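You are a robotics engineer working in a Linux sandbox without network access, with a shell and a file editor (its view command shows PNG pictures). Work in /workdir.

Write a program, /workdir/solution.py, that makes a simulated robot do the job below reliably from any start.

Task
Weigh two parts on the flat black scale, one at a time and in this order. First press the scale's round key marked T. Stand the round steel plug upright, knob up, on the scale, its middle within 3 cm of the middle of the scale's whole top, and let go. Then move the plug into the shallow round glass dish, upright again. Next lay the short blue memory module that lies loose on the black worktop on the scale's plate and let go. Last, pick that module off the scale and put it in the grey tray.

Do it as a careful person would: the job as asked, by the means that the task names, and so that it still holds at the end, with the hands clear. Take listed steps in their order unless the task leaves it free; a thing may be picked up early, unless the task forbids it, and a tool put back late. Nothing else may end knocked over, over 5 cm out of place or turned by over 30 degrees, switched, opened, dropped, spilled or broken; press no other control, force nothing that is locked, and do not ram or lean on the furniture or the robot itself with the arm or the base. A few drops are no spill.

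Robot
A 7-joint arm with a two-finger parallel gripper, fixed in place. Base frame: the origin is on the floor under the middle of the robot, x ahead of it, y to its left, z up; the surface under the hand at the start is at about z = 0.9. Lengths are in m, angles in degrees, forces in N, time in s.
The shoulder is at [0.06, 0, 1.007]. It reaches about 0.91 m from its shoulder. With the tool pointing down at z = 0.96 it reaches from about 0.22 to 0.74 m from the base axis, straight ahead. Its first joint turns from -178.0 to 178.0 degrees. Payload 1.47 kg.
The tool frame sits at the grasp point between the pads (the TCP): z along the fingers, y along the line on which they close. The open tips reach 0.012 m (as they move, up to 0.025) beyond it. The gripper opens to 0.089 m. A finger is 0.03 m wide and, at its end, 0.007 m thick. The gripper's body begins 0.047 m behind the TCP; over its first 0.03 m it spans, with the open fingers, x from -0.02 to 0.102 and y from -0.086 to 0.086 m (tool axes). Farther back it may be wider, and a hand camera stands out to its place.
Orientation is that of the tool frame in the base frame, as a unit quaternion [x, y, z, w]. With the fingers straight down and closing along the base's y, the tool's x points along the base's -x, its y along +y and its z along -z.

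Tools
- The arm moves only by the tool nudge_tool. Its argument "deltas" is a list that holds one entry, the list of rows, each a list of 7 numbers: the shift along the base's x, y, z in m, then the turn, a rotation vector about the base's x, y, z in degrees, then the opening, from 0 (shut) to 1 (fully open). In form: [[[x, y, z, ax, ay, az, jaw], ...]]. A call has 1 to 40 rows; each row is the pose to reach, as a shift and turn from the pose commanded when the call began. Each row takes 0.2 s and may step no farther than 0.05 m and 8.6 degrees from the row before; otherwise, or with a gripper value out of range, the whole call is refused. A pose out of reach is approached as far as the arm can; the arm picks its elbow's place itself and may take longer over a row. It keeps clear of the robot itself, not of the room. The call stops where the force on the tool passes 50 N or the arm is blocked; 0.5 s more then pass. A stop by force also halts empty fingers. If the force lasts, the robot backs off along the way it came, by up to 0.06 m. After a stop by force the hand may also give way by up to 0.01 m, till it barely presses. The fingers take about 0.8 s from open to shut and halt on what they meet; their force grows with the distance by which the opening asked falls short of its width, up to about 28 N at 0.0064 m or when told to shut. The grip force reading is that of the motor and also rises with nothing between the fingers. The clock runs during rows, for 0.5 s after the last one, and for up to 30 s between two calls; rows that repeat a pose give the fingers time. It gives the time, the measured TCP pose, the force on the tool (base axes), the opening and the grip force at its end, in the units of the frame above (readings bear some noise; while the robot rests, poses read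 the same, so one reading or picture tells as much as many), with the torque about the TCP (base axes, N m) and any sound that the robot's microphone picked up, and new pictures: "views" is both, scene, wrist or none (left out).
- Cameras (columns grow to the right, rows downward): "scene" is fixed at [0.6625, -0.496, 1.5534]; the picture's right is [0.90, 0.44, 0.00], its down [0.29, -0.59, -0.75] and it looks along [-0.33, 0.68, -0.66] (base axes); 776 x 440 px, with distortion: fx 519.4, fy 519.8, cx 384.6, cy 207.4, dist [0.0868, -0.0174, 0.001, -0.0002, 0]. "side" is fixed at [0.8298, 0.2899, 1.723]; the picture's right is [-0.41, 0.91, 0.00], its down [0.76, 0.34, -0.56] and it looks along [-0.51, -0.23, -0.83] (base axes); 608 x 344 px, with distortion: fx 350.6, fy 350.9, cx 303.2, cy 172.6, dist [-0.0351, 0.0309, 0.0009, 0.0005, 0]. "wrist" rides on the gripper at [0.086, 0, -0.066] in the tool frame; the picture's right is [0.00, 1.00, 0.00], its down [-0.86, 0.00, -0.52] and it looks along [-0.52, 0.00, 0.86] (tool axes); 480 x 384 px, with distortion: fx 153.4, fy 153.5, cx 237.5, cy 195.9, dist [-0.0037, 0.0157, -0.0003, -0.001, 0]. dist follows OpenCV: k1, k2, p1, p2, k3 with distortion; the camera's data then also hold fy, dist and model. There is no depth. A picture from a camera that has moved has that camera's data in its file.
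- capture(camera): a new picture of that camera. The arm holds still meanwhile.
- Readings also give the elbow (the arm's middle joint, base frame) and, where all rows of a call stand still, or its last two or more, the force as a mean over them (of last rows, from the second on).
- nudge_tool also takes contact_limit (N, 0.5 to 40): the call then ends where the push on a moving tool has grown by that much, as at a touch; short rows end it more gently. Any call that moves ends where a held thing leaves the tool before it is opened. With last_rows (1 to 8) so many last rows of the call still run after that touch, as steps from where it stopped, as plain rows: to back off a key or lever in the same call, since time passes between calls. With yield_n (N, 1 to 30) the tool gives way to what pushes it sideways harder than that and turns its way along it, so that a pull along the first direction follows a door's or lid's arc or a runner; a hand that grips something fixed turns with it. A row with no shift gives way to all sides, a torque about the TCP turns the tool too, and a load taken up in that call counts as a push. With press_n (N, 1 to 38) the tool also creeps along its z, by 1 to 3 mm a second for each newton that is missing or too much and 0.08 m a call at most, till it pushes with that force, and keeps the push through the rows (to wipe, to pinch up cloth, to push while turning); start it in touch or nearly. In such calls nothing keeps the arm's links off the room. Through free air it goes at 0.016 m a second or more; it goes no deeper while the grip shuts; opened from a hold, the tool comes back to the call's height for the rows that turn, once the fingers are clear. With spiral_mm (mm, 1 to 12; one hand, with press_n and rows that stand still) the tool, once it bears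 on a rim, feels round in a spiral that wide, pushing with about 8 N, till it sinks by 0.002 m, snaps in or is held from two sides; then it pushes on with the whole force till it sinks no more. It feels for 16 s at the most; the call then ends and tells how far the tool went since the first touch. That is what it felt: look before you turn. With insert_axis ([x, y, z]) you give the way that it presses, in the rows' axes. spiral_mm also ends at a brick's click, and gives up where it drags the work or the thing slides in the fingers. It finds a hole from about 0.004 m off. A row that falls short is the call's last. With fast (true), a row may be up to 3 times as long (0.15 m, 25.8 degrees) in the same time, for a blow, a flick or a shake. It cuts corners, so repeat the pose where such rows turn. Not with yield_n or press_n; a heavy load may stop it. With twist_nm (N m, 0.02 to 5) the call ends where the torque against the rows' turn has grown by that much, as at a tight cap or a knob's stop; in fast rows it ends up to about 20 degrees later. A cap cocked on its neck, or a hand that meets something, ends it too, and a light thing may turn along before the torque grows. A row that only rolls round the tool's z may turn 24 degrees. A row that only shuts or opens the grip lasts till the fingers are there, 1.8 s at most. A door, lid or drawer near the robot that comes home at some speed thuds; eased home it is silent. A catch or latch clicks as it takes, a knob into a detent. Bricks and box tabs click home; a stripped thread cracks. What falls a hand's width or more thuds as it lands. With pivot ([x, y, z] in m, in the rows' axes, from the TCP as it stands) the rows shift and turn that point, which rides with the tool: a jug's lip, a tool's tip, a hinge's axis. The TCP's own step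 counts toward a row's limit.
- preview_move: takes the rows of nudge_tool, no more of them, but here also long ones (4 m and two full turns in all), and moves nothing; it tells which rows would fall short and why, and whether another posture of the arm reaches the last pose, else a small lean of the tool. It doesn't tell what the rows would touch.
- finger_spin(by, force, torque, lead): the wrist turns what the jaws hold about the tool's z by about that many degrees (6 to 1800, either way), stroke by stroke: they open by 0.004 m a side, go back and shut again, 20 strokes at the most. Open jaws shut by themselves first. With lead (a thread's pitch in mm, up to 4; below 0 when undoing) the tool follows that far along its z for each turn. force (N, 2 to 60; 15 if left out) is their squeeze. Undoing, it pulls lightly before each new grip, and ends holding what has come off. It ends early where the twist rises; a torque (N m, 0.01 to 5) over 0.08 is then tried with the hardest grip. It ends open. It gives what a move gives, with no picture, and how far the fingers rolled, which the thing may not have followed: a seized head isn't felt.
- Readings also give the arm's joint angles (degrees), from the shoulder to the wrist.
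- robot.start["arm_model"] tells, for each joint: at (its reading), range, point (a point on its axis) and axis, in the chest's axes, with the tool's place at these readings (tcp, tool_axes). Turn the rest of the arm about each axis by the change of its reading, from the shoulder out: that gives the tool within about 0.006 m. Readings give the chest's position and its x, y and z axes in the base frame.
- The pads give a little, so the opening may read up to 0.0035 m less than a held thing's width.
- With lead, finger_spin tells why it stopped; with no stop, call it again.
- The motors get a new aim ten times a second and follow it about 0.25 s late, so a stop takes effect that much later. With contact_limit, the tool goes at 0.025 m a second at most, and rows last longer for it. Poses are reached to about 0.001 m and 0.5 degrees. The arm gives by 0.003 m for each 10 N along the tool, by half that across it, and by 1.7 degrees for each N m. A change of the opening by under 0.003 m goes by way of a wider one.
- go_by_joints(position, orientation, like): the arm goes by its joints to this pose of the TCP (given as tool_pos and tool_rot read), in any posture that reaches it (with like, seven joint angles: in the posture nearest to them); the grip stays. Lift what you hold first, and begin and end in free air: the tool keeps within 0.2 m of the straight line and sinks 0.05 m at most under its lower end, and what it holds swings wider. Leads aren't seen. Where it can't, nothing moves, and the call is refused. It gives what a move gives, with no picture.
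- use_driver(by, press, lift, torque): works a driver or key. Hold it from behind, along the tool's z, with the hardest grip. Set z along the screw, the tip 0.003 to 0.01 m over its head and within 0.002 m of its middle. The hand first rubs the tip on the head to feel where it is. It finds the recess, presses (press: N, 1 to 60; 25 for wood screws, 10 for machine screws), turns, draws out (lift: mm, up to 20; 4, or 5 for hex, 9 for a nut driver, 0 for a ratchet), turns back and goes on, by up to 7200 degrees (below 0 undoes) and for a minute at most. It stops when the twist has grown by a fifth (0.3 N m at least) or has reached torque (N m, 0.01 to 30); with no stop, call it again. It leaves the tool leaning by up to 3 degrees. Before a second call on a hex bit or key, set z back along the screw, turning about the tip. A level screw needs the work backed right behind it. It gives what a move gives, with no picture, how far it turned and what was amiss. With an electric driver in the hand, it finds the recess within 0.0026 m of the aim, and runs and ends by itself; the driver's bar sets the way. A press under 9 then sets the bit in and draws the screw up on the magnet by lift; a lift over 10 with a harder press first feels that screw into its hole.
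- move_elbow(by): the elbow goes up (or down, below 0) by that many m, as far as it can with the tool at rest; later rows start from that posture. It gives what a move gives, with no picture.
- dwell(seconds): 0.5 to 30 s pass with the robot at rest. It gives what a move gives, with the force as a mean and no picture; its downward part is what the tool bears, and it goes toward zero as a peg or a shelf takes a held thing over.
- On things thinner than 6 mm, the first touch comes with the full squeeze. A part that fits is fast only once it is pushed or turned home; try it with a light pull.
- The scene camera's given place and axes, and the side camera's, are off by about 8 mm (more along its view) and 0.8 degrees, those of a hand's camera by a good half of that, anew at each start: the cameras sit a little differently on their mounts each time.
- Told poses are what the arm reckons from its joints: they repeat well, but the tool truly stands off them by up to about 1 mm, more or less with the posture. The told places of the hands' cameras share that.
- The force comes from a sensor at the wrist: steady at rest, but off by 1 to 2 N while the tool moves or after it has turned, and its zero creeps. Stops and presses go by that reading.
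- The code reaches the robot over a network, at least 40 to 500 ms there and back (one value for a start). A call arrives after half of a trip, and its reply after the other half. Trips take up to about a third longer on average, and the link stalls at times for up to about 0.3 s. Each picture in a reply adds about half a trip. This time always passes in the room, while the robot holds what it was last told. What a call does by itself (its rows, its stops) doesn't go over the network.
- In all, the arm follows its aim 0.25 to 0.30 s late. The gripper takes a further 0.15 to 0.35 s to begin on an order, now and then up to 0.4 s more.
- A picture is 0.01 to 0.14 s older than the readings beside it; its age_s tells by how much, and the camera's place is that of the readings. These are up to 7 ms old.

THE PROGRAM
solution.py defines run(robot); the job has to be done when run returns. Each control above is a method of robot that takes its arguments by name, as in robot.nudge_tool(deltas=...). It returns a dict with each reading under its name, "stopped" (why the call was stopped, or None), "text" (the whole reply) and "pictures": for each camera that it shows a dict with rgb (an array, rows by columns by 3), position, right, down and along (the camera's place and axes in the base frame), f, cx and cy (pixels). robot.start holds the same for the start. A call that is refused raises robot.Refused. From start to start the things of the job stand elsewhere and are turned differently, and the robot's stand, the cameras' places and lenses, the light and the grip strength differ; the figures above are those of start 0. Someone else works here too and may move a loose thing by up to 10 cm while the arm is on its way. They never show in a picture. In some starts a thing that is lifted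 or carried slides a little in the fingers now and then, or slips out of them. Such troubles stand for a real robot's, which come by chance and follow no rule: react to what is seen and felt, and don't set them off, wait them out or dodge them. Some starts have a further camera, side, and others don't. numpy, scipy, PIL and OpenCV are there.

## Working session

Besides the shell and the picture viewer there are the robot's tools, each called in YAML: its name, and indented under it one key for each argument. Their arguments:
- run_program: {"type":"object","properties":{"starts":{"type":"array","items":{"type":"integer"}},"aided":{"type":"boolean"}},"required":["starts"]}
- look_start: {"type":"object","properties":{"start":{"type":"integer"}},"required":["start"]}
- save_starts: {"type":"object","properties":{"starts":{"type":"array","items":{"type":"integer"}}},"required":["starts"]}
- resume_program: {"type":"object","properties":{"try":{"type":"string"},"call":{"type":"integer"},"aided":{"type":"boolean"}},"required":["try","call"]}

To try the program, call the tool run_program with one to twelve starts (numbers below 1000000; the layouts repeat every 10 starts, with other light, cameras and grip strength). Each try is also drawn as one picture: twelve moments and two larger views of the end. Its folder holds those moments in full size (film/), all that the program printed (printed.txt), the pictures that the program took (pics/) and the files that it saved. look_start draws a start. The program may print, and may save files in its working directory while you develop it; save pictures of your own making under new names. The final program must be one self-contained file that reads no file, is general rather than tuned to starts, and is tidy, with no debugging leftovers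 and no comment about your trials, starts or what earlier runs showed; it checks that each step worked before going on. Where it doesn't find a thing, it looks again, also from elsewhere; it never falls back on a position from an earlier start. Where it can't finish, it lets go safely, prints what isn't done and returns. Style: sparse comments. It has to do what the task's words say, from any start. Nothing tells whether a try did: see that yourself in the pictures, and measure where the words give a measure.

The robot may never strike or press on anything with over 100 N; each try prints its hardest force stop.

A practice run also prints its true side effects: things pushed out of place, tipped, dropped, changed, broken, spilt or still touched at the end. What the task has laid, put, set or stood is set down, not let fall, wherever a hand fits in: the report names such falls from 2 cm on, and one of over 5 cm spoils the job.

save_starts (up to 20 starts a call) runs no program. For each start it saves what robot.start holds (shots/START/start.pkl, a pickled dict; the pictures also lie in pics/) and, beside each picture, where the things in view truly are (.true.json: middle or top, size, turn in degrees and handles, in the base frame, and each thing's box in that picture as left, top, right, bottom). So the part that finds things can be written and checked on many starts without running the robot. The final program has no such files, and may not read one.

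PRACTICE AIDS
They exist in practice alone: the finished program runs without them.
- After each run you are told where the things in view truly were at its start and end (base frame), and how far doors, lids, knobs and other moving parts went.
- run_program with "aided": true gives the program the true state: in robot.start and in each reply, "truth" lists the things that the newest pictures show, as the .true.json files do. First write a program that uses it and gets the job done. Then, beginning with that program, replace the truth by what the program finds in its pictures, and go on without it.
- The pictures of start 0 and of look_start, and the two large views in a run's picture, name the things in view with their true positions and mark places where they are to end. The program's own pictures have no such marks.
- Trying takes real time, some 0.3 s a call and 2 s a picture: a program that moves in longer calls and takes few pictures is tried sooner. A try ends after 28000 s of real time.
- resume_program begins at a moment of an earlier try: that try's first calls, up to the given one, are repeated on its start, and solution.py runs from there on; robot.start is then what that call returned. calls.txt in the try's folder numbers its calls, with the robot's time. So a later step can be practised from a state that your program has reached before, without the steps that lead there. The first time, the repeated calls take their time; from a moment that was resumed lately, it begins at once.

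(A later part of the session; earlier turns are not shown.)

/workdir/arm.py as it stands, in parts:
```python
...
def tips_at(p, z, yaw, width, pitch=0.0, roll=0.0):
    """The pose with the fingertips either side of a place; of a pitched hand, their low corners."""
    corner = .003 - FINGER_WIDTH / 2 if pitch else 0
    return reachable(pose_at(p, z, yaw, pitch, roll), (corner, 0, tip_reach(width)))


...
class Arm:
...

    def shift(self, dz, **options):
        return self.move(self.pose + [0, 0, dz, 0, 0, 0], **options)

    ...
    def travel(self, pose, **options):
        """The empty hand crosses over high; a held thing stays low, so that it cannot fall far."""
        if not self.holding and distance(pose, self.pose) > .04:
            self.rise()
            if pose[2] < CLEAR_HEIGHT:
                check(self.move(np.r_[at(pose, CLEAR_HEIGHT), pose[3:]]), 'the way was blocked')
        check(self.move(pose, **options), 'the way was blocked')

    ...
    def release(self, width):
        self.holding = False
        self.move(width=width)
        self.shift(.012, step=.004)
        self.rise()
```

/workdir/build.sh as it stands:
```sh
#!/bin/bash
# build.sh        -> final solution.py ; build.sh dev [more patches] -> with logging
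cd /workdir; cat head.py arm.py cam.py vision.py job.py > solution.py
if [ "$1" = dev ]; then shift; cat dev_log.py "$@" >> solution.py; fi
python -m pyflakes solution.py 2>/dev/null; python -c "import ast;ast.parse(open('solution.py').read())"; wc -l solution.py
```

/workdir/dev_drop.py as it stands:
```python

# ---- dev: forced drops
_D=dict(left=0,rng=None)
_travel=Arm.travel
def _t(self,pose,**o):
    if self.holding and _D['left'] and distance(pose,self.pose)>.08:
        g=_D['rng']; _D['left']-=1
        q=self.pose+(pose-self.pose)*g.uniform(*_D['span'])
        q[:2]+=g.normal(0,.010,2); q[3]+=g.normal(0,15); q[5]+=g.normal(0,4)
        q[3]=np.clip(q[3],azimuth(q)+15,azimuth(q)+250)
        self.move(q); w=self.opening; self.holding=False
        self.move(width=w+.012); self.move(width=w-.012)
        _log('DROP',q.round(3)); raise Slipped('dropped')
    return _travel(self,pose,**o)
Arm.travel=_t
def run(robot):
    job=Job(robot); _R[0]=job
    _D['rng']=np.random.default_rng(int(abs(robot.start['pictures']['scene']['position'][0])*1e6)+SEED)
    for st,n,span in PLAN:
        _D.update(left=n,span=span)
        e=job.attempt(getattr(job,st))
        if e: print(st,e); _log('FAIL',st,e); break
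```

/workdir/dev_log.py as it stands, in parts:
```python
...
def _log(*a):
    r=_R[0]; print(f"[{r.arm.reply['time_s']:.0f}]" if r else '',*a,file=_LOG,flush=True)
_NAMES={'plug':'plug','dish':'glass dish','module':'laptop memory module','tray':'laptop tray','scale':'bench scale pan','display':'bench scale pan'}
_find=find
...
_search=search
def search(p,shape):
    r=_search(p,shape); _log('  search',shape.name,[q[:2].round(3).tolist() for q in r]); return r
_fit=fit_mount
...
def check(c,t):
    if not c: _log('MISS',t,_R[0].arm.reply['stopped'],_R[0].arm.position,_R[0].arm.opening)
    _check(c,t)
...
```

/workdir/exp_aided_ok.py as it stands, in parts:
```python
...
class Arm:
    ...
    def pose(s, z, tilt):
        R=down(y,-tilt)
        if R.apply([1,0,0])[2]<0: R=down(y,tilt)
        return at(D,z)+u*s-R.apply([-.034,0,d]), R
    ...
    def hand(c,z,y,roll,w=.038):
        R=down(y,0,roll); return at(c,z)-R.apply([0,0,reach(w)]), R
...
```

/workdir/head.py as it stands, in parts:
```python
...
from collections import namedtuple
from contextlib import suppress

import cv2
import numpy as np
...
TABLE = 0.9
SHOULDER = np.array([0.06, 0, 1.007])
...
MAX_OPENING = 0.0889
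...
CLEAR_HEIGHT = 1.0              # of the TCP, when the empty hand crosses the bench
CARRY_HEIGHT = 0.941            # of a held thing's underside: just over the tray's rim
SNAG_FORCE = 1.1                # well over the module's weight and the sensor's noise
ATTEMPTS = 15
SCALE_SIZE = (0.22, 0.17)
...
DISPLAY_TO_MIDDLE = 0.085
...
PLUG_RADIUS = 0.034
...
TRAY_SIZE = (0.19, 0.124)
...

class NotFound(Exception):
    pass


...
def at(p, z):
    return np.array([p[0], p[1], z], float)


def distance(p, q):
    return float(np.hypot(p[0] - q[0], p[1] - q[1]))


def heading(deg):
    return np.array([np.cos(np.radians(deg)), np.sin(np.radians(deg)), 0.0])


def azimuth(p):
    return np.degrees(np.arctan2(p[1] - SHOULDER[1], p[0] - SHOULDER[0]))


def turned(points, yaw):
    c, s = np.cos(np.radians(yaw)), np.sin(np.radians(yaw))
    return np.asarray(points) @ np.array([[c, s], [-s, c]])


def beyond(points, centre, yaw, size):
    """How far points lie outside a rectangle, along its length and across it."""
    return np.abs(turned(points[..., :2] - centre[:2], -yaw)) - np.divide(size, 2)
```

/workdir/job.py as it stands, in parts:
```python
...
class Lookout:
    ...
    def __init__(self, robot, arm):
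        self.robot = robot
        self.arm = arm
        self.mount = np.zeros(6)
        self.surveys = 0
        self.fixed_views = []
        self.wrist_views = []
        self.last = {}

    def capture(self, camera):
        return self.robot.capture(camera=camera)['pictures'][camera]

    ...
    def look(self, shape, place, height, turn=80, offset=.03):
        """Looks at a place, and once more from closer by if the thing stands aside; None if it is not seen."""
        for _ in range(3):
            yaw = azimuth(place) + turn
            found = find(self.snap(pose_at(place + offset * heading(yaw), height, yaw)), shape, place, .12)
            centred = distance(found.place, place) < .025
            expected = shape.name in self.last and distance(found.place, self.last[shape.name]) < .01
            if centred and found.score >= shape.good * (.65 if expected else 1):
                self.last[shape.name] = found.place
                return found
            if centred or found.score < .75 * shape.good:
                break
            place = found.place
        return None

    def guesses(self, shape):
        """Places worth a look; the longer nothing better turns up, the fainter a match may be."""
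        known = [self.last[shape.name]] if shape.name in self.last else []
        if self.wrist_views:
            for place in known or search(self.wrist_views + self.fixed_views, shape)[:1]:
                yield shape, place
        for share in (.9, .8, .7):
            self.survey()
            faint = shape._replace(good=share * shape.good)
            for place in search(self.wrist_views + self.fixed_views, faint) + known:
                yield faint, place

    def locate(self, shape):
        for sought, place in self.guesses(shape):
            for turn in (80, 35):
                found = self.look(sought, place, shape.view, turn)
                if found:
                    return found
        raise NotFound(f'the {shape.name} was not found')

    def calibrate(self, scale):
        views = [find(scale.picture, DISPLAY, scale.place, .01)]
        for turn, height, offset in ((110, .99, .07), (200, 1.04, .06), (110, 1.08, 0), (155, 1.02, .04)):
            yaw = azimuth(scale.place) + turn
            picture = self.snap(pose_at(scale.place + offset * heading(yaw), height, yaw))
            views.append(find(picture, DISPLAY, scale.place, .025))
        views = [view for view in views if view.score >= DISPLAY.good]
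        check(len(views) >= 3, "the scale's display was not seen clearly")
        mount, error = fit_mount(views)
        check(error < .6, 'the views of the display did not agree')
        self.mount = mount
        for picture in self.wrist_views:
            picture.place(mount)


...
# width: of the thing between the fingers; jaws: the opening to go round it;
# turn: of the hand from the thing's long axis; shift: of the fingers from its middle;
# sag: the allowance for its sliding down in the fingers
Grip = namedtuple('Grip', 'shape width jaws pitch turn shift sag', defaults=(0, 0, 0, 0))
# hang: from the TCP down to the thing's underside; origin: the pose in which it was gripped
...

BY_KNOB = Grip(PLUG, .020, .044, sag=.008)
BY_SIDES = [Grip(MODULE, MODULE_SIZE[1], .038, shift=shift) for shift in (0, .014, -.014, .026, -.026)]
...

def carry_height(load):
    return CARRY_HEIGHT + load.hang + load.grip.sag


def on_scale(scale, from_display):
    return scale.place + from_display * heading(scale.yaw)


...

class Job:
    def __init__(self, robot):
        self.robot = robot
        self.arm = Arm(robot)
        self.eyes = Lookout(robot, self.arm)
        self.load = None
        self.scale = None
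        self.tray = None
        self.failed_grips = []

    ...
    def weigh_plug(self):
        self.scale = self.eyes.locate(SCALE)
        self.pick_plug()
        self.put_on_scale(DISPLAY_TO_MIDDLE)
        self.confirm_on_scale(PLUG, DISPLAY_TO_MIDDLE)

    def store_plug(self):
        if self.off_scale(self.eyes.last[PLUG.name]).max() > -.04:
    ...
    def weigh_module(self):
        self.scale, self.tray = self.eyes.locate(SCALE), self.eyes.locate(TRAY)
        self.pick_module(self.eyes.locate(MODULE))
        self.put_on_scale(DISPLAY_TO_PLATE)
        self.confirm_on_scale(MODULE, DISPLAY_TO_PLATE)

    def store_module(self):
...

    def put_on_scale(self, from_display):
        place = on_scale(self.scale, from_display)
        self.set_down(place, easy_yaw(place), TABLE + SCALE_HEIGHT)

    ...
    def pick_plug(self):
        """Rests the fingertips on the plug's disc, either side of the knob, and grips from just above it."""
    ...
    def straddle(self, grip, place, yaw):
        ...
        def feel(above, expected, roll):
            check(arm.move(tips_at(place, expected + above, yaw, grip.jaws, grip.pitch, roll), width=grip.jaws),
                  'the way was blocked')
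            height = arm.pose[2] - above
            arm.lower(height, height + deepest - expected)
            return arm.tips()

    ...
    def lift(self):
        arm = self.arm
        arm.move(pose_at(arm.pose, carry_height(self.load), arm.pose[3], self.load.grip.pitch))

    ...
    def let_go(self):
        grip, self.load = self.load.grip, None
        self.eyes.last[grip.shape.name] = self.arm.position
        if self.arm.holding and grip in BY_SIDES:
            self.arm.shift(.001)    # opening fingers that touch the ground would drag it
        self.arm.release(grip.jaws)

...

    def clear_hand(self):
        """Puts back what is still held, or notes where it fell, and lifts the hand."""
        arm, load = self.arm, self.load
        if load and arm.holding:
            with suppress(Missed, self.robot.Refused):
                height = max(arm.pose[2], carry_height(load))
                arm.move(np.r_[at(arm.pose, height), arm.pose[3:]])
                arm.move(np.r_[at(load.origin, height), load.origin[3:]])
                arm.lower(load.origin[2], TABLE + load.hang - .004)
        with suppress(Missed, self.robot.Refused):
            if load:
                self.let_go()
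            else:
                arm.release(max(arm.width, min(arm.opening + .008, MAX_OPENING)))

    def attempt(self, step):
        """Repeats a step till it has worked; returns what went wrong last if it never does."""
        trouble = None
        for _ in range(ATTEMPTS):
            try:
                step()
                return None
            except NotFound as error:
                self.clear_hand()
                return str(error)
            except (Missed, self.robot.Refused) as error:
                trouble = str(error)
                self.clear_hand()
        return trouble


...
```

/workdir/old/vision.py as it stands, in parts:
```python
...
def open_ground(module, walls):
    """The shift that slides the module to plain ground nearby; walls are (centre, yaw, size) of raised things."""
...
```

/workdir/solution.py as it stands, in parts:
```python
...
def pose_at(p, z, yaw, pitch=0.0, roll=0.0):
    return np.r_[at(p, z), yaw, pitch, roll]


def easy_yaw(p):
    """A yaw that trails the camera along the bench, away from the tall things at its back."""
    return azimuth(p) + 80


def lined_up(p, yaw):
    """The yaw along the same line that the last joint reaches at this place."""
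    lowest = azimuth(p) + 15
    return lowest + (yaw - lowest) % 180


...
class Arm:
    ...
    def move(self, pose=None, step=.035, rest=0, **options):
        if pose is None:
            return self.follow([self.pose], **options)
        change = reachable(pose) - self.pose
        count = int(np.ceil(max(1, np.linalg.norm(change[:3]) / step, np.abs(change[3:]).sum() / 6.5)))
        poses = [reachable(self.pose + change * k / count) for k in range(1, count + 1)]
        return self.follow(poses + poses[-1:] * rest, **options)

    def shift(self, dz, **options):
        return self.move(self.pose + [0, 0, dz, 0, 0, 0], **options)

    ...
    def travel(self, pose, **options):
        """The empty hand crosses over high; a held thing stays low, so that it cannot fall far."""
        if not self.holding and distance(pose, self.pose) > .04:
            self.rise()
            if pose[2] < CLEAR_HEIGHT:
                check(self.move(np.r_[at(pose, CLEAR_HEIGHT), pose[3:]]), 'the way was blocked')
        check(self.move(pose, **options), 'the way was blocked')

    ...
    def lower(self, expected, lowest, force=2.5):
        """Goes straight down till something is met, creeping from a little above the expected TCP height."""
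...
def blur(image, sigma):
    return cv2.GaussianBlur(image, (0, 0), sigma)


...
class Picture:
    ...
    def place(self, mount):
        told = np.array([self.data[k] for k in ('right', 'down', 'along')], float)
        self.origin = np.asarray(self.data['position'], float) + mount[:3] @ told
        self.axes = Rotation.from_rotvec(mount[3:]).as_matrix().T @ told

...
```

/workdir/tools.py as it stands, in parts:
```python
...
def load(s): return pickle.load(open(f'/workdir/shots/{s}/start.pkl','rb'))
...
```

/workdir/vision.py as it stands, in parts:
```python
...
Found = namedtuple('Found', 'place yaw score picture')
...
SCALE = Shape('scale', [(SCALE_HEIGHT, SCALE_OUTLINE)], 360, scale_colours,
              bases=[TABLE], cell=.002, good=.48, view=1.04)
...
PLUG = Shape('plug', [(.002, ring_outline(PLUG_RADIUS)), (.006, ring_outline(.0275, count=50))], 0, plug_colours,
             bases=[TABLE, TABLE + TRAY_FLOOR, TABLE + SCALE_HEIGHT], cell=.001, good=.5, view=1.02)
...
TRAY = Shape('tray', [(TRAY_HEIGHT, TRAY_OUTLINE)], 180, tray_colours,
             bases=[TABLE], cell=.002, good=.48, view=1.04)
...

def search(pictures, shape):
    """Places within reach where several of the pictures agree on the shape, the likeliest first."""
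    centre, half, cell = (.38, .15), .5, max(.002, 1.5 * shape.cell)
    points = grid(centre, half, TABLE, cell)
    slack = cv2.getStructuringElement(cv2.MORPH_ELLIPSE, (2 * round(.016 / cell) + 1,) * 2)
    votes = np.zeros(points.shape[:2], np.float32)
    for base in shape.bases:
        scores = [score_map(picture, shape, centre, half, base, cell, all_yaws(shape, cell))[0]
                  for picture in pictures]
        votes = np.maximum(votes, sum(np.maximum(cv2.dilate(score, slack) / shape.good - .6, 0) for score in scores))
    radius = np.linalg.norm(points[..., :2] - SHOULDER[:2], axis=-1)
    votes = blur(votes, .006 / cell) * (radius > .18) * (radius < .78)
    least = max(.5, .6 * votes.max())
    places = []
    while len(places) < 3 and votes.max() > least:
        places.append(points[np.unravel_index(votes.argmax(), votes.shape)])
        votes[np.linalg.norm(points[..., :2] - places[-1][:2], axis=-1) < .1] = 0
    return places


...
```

View /workdir/runs/029_start4/film.png

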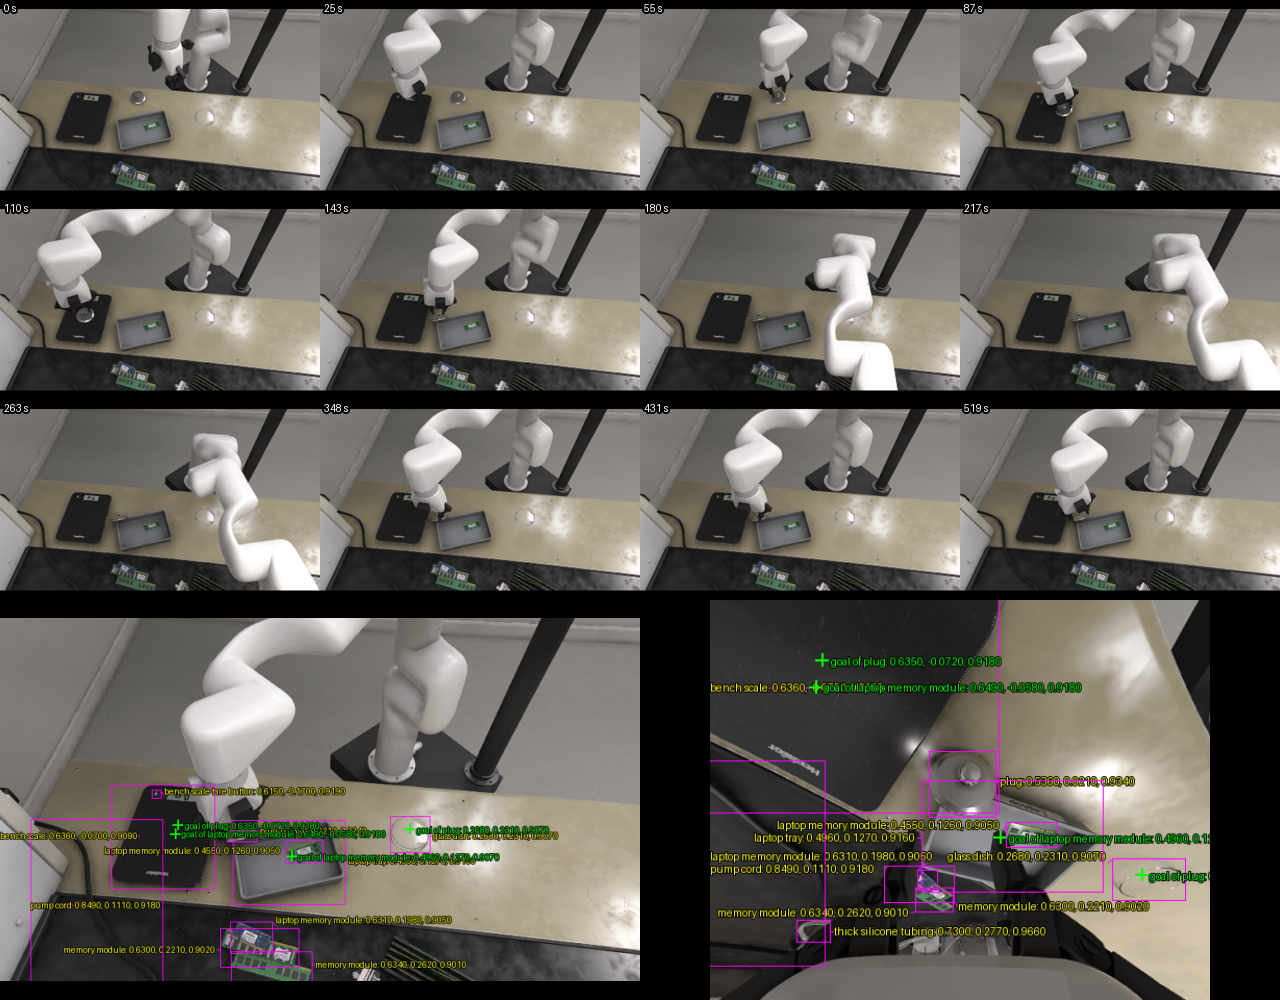

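```bash
cd /workdir && python - <<'E'
def sub(s,a,b,n=1):
    assert s.count(a)==n,(a,s.count(a)); return s.replace(a,b)
s=open('job.py').read()
s=sub(s,"""# turn: of the hand from the thing's long axis; shift: of the fingers from its middle;
# sag: the allowance for its sliding down in the fingers
Grip = namedtuple('Grip', 'shape width jaws pitch turn shift sag', defaults=(0, 0, 0, 0))""","""# turn: of the hand from the thing's long axis; shift: of the fingers from its middle
Grip = namedtuple('Grip', 'shape width jaws pitch turn shift', defaults=(0, 0, 0))""")
s=sub(s,"BY_KNOB = Grip(PLUG, .020, .044, sag=.008)","BY_KNOB = Grip(PLUG, .020, .044)")
s=sub(s,"""def carry_height(load):
    return CARRY_HEIGHT + load.hang + load.grip.sag


""","")
s=sub(s,"carry_height(self.load)","CARRY_HEIGHT + self.load.hang")

# work area
s=sub(s,"""        self.mount = np.zeros(6)
        self.surveys = 0
""","""        self.mount = np.zeros(6)
        self.scale = None
        self.surveys = 0
""")
s=sub(s,"""    def capture(self, camera):
""","""    def open_ground(self, points):
        \"\"\"Whether places are within reach, and short of the tall things at the back of the bench.\"\"\"
        radius = np.linalg.norm(points[..., :2] - SHOULDER[:2], axis=-1)
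        depth = (points - self.scale.place) @ heading(self.scale.yaw) if self.scale else 0
        return (radius > .18) & (radius < .78) & (depth < OPEN_DEPTH)

    def capture(self, camera):
""")
s=sub(s,"if centred or found.score < .75 * shape.good:","if centred or found.score < .75 * shape.good or not self.open_ground(found.place):")
s=sub(s,"search(self.wrist_views + self.fixed_views, shape)[:1]","search(self.wrist_views + self.fixed_views, shape, self.open_ground)[:1]")
s=sub(s,"search(self.wrist_views + self.fixed_views, faint) + known","search(self.wrist_views + self.fixed_views, faint, self.open_ground) + known")
s=sub(s,"        self.mount = mount\n","        self.mount, self.scale = mount, scale\n")

# way round the tray
s=sub(s,"""class Job:
""","""def way_round(start, goal, tray, back):
    \"\"\"The corners by which the plug gets past the front of the tray; none if the tray is not in its way.\"\"\"
    size = np.add(TRAY_SIZE, 2 * PLUG_RADIUS + .025)
    corners = tray.place[:2] + turned(size / 2 * [[1, 1], [1, -1], [-1, 1], [-1, -1]], tray.yaw)
    corners = sorted(corners, key=lambda corner: corner @ back[:2])[:3]

    def cost(stops):
        path = np.array([start[:2], *stops, goal[:2]])
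        overlap = np.maximum(-beyond(np.linspace(path[:-1], path[1:]), tray.place, tray.yaw, size).max(-1), 0)
        return np.linalg.norm(np.diff(path, axis=0), axis=1) @ (1 + 300 * overlap.mean(0)) + .005 * len(stops)

    return min((stops for count in range(4) for stops in permutations(corners, count)), key=cost)


class Job:
""")
s=sub(s,"""        self.scale = self.eyes.locate(SCALE)
        self.pick_plug()
        self.put_on_scale(DISPLAY_TO_MIDDLE)
""","""        self.scale, self.tray = self.eyes.locate(SCALE), self.eyes.locate(TRAY)
        self.pick_plug()
        self.skirt_tray(on_scale(self.scale, DISPLAY_TO_MIDDLE))
        self.put_on_scale(DISPLAY_TO_MIDDLE)
""")
s=sub(s,"""        self.pick_plug()
        height, turn = self.arm.pose[2], lined_up(dish.place, self.scale.yaw + 90) - azimuth(dish.place)
""","""        self.pick_plug()
        height, yaw = self.arm.pose[2], lined_up(dish.place, self.scale.yaw + 90)
        self.skirt_tray(dish.place + .06 * heading(yaw))
        turn = yaw - azimuth(dish.place)
""")
s=sub(s,"""    def put_on_scale(self, from_display):
""","""    def skirt_tray(self, goal):
        \"\"\"Keeps the plug away from the tray, whose rim would topple it if it slipped.\"\"\"
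        for corner in way_round(self.arm.pose, goal, self.tray, heading(self.scale.yaw)):
            self.arm.travel(pose_at(corner, self.arm.pose[2], easy_yaw(corner)))

    def put_on_scale(self, from_display):
""")
s=sub(s,"""        if load and arm.holding:
            with suppress(Missed, self.robot.Refused):
                height = max(arm.pose[2], carry_height(load))
                arm.move(np.r_[at(arm.pose, height), arm.pose[3:]])
                arm.move(np.r_[at(load.origin, height), load.origin[3:]])
                arm.lower(load.origin[2], TABLE + load.hang - .004)
        with suppress(Missed, self.robot.Refused):
            if load:
""","""        with suppress(Missed, self.robot.Refused):
            if arm.holding:
                arm.shift(max(0, CARRY_HEIGHT + load.hang - arm.pose[2]))
                if load.grip is BY_KNOB:
                    self.skirt_tray(load.origin)
                arm.travel(np.r_[at(load.origin, arm.pose[2]), load.origin[3:]])
        with suppress(Missed, self.robot.Refused):
            if arm.holding:
                arm.lower(load.origin[2], TABLE + load.hang - .004)
        with suppress(Missed, self.robot.Refused):
            if load:
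""")
open('job.py','w').write(s)

s=open('vision.py').read()
s=sub(s,'''def search(pictures, shape):
    """Places within reach where several of the pictures agree on the shape, the likeliest first."""''','''def search(pictures, shape, allowed):
    """Allowed places where several of the pictures agree on the shape, the likeliest first."""''')
s=sub(s,"""    radius = np.linalg.norm(points[..., :2] - SHOULDER[:2], axis=-1)
    votes = blur(votes, .006 / cell) * (radius > .18) * (radius < .78)
""","""    votes = blur(votes, .006 / cell) * allowed(points)
""")
open('vision.py','w').write(s)
s=open('head.py').read()
s=sub(s,"from contextlib import suppress\n","from contextlib import suppress\nfrom itertools import permutations\n")
s=sub(s,"SNAG_FORCE = 1.1 ","OPEN_DEPTH = 0.315              # of the bench behind the scale's display, where the hand has room\nSNAG_FORCE = 1.1 ")
open('head.py','w').write(s)
s=open('dev_log.py').read()
s=sub(s,"""def search(p,shape):
    r=_search(p,shape);""","""def search(p,shape,a):
    r=_search(p,shape,a);""")
s+='''
_wr=way_round
def way_round(*a):
    r=_wr(*a); _log('  WAY',[c.round(3).tolist() for c in r]); return r
'''
open('dev_log.py','w').write(s)
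E
./build.sh
cat > t_way.py <<'E'
import json,glob,numpy as np,cv2
from solution import *
img=np.full((1000,1500,3),255,np.uint8)
for s in range(10):
    T={}
    for f in glob.glob(f'shots/{s}/**/*.true.json',recursive=True)+glob.glob(f'shots/{s+10}/**/*.true.json',recursive=True):
        d=json.load(open(f)); d=d if isinstance(d,list) else d.get('things',d)
        for t in d: T.setdefault(t['name'],t)
    P=lambda n: np.array(T[n].get('centre',T[n].get('middle',T[n].get('top'))))
    mid=P('bench scale pan')-.019*heading(45)
    t=T['laptop tray']; yaw=t.get('turn',t.get('yaw'))
    tray=Found(P('laptop tray'),yaw,1,None)
    def px(p):
        d=np.array(p)[:2]-mid[:2]; u=d@heading(135)[:2]; v=d@heading(45)[:2]
        return int((s%3)*500+90+u*600),int((s//3)*250+125-v*600)
    box=lambda c,y,sz: cv2.polylines(img,[np.int32([px(c[:2]+turned(np.array(sz)/2*k,y)) for k in ([1,1],[1,-1],[-1,-1],[-1,1])])],True,(0,0,0))
    box(mid,45,SCALE_SIZE); box(tray.place,yaw,TRAY_SIZE)
    dish=P('glass dish'); cv2.circle(img,px(dish),23,(255,0,0)); cv2.circle(img,px(P('plug')),20,(0,0,255)); cv2.circle(img,px([0,0]),30,(0,0,0),-1)
    for a,b,c in((P('plug'),mid,(0,0,255)),(mid,dish+.06*heading(135),(255,0,0))):
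        w=way_round(a,b,tray,heading(45)); cv2.polylines(img,[np.int32([px(q) for q in (a,*w,b)])],False,c)
        print(s,[round(float(np.hypot(*q)),3) for q in w],end=' ')
    print()
    cv2.putText(img,str(s),((s%3)*500+5,(s//3)*250+20),0,.7,(0,0,0))
cv2.imwrite('v/way.png',img)
E
python -c "
import json,glob
f=glob.glob('shots/1/**/*.true.json',recursive=True)[0]; d=json.load(open(f)); print(str(d)[:600])"; python t_way.py
```

```text
1046 solution.py
{'time_s': 0.0, 'things': [{'name': 'bench scale tare button', 'centre': [0.614, -0.029, 0.919], 'handles': [[0.614, -0.029, 0.921]], 'moves': 'slides', 'axis': [0.0, 0.0, -1.0], 'now': -0.0, 'shut_open': [0.0, 0.002], 'box': [146, 219, 152, 224]}, {'name': 'plug', 'centre': [0.37, 0.174, 0.913], 'size': [0.068, 0.068, 0.027], 'yaw': 146.0, 'tilt': 0, 'foot_top_z': [0.9, 0.927], 'handles': [[0.37, 0.174, 0.922]], 'box': [195, 116, 225, 149]}, {'name': 'bench scale pan', 'top': [0.649, 0.084, 0.918], 'size': [0.146, 0.14], 'yaw': -45.0}, {'name': 'glass dish', 'centre': [0.209, 0.327, 0.907], '
0 [] 0 [0.533, 0.334] 
1 [] 1 [0.525, 0.39] 
2 [] 2 [0.453] 
3 [0.541] 3 [0.541, 0.417] 
4 [] 4 [0.334] 
5 [0.404] 5 [0.404] 
6 [0.541] 6 [0.541] 
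7 [0.51] 7 [0.51, 0.412] 
8 [] 8 [0.563] 
9 [0.469] 9 [0.469] 
```

View /workdir/v/way.png

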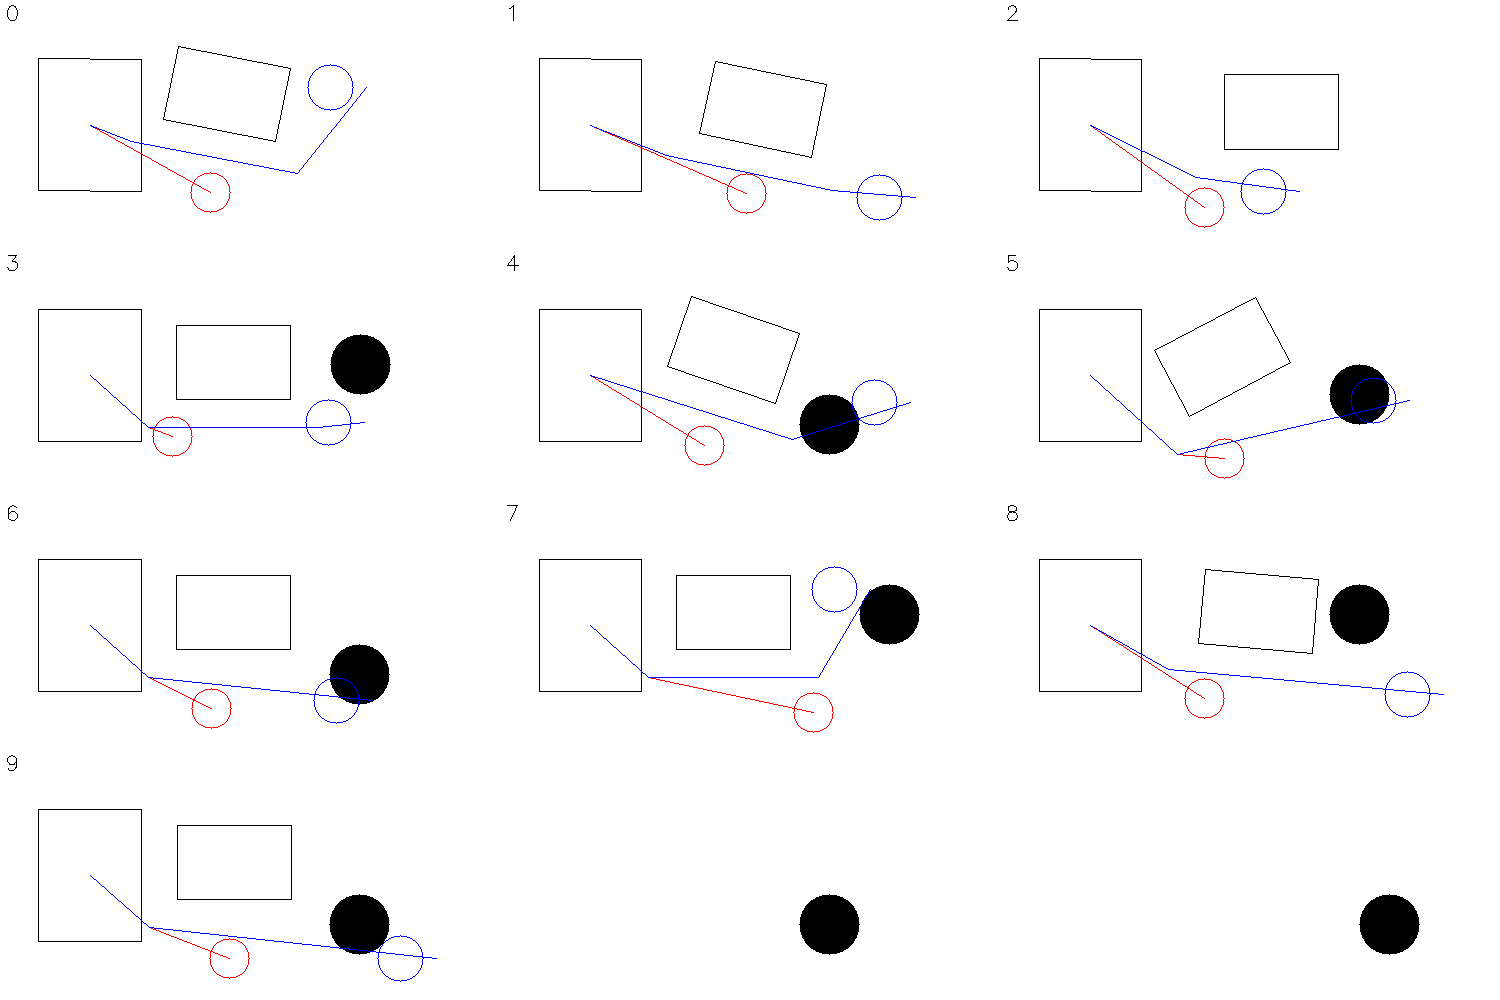

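```bash
cd /workdir && python - <<'E'
s=open('job.py').read()
a=s.index("    def clear_hand(self):"); b=s.index("    def attempt(self, step):")
s=s[:a]+'''    def take_back(self):
        arm, load = self.arm, self.load
        with suppress(FellShort, Blocked):
            arm.shift(max(0, CARRY_HEIGHT + load.hang - arm.pose[2]))
            if load.grip is BY_KNOB:
                self.skirt_tray(load.origin)
            arm.travel(np.r_[at(load.origin, arm.pose[2]), load.origin[3:]])
        arm.lower(load.origin[2], TABLE + load.hang - .004)

    def clear_hand(self):
        """Puts back what is still held, or notes where it fell, and lifts the hand."""
        arm = self.arm
        with suppress(Missed, self.robot.Refused):
            if self.load and arm.holding:
                self.take_back()
        with suppress(Missed, self.robot.Refused):
            if self.load:
                self.let_go()
            else:
                arm.release(max(arm.width, min(arm.opening + .008, MAX_OPENING)))

'''+s[b:]
s=s.replace("""            check(arm.move(tips_at(place, expected + above, yaw, grip.jaws, grip.pitch, roll), width=grip.jaws),
                  'the way was blocked')
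""","""            arm.go(tips_at(place, expected + above, yaw, grip.jaws, grip.pitch, roll), width=grip.jaws)
""")
open('job.py','w').write(s)
s=open('arm.py').read()
s=s.replace("""    def shift(self, dz, **options):""","""    def go(self, pose, **options):
        if not self.move(pose, **options):
            raise Blocked('the way was blocked')

    def shift(self, dz, **options):""")
s=s.replace("check(self.move(np.r_[at(pose, CLEAR_HEIGHT), pose[3:]]), 'the way was blocked')","self.go(np.r_[at(pose, CLEAR_HEIGHT), pose[3:]])")
s=s.replace("check(self.move(pose, **options), 'the way was blocked')","self.go(pose, **options)")
open('arm.py','w').write(s)
s=open('head.py').read()
s=s.replace("""class NotFound(""","""class Blocked(Missed):
    pass


class NotFound(""")
open('head.py','w').write(s)
s=open('dev_log.py').read()
s+='''
def _bi(self,*a):
    _log('MISS blocked',_R[0].arm.position,_R[0].arm.reply['stopped']); Exception.__init__(self,*a)
Blocked.__init__=_bi
'''
open('dev_log.py','w').write(s)
s=open('dev_drop.py').read()
s=s.replace("""    if self.holding and _D['left'] and distance(pose,self.pose)>.08:
        g=_D['rng']; _D['left']-=1
        q=self.pose+(pose-self.pose)*g.uniform(*_D['span'])
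""","""    leg=distance(pose,self.pose)
    if self.holding and _D['left']: _D['dist']-=leg
    if self.holding and _D['left'] and _D['dist']<0:
        g=_D['rng']; _D['left']-=1
        q=pose+(pose-self.pose)*_D['dist']/leg; _D['dist']=g.uniform(*_D['span'])
""").replace("_D.update(left=n,span=span)","_D.update(left=n,span=span,dist=_D['rng'].uniform(*span))")
open('dev_drop.py','w').write(s)
E
cat > dev_args.py <<'E'

SEED=12
PLAN=[('get_ready',0,0,),('weigh_plug',1,(.05,.19)),('store_plug',2,(.08,.48))]
PLAN[0]=('get_ready',0,(0,1))
E
grep -n "blocked" arm.py job.py; ./build.sh dev dev_args.py dev_drop.py
```

```text
arm.py:150:            raise Blocked('the way was blocked')
1161 solution.py
```

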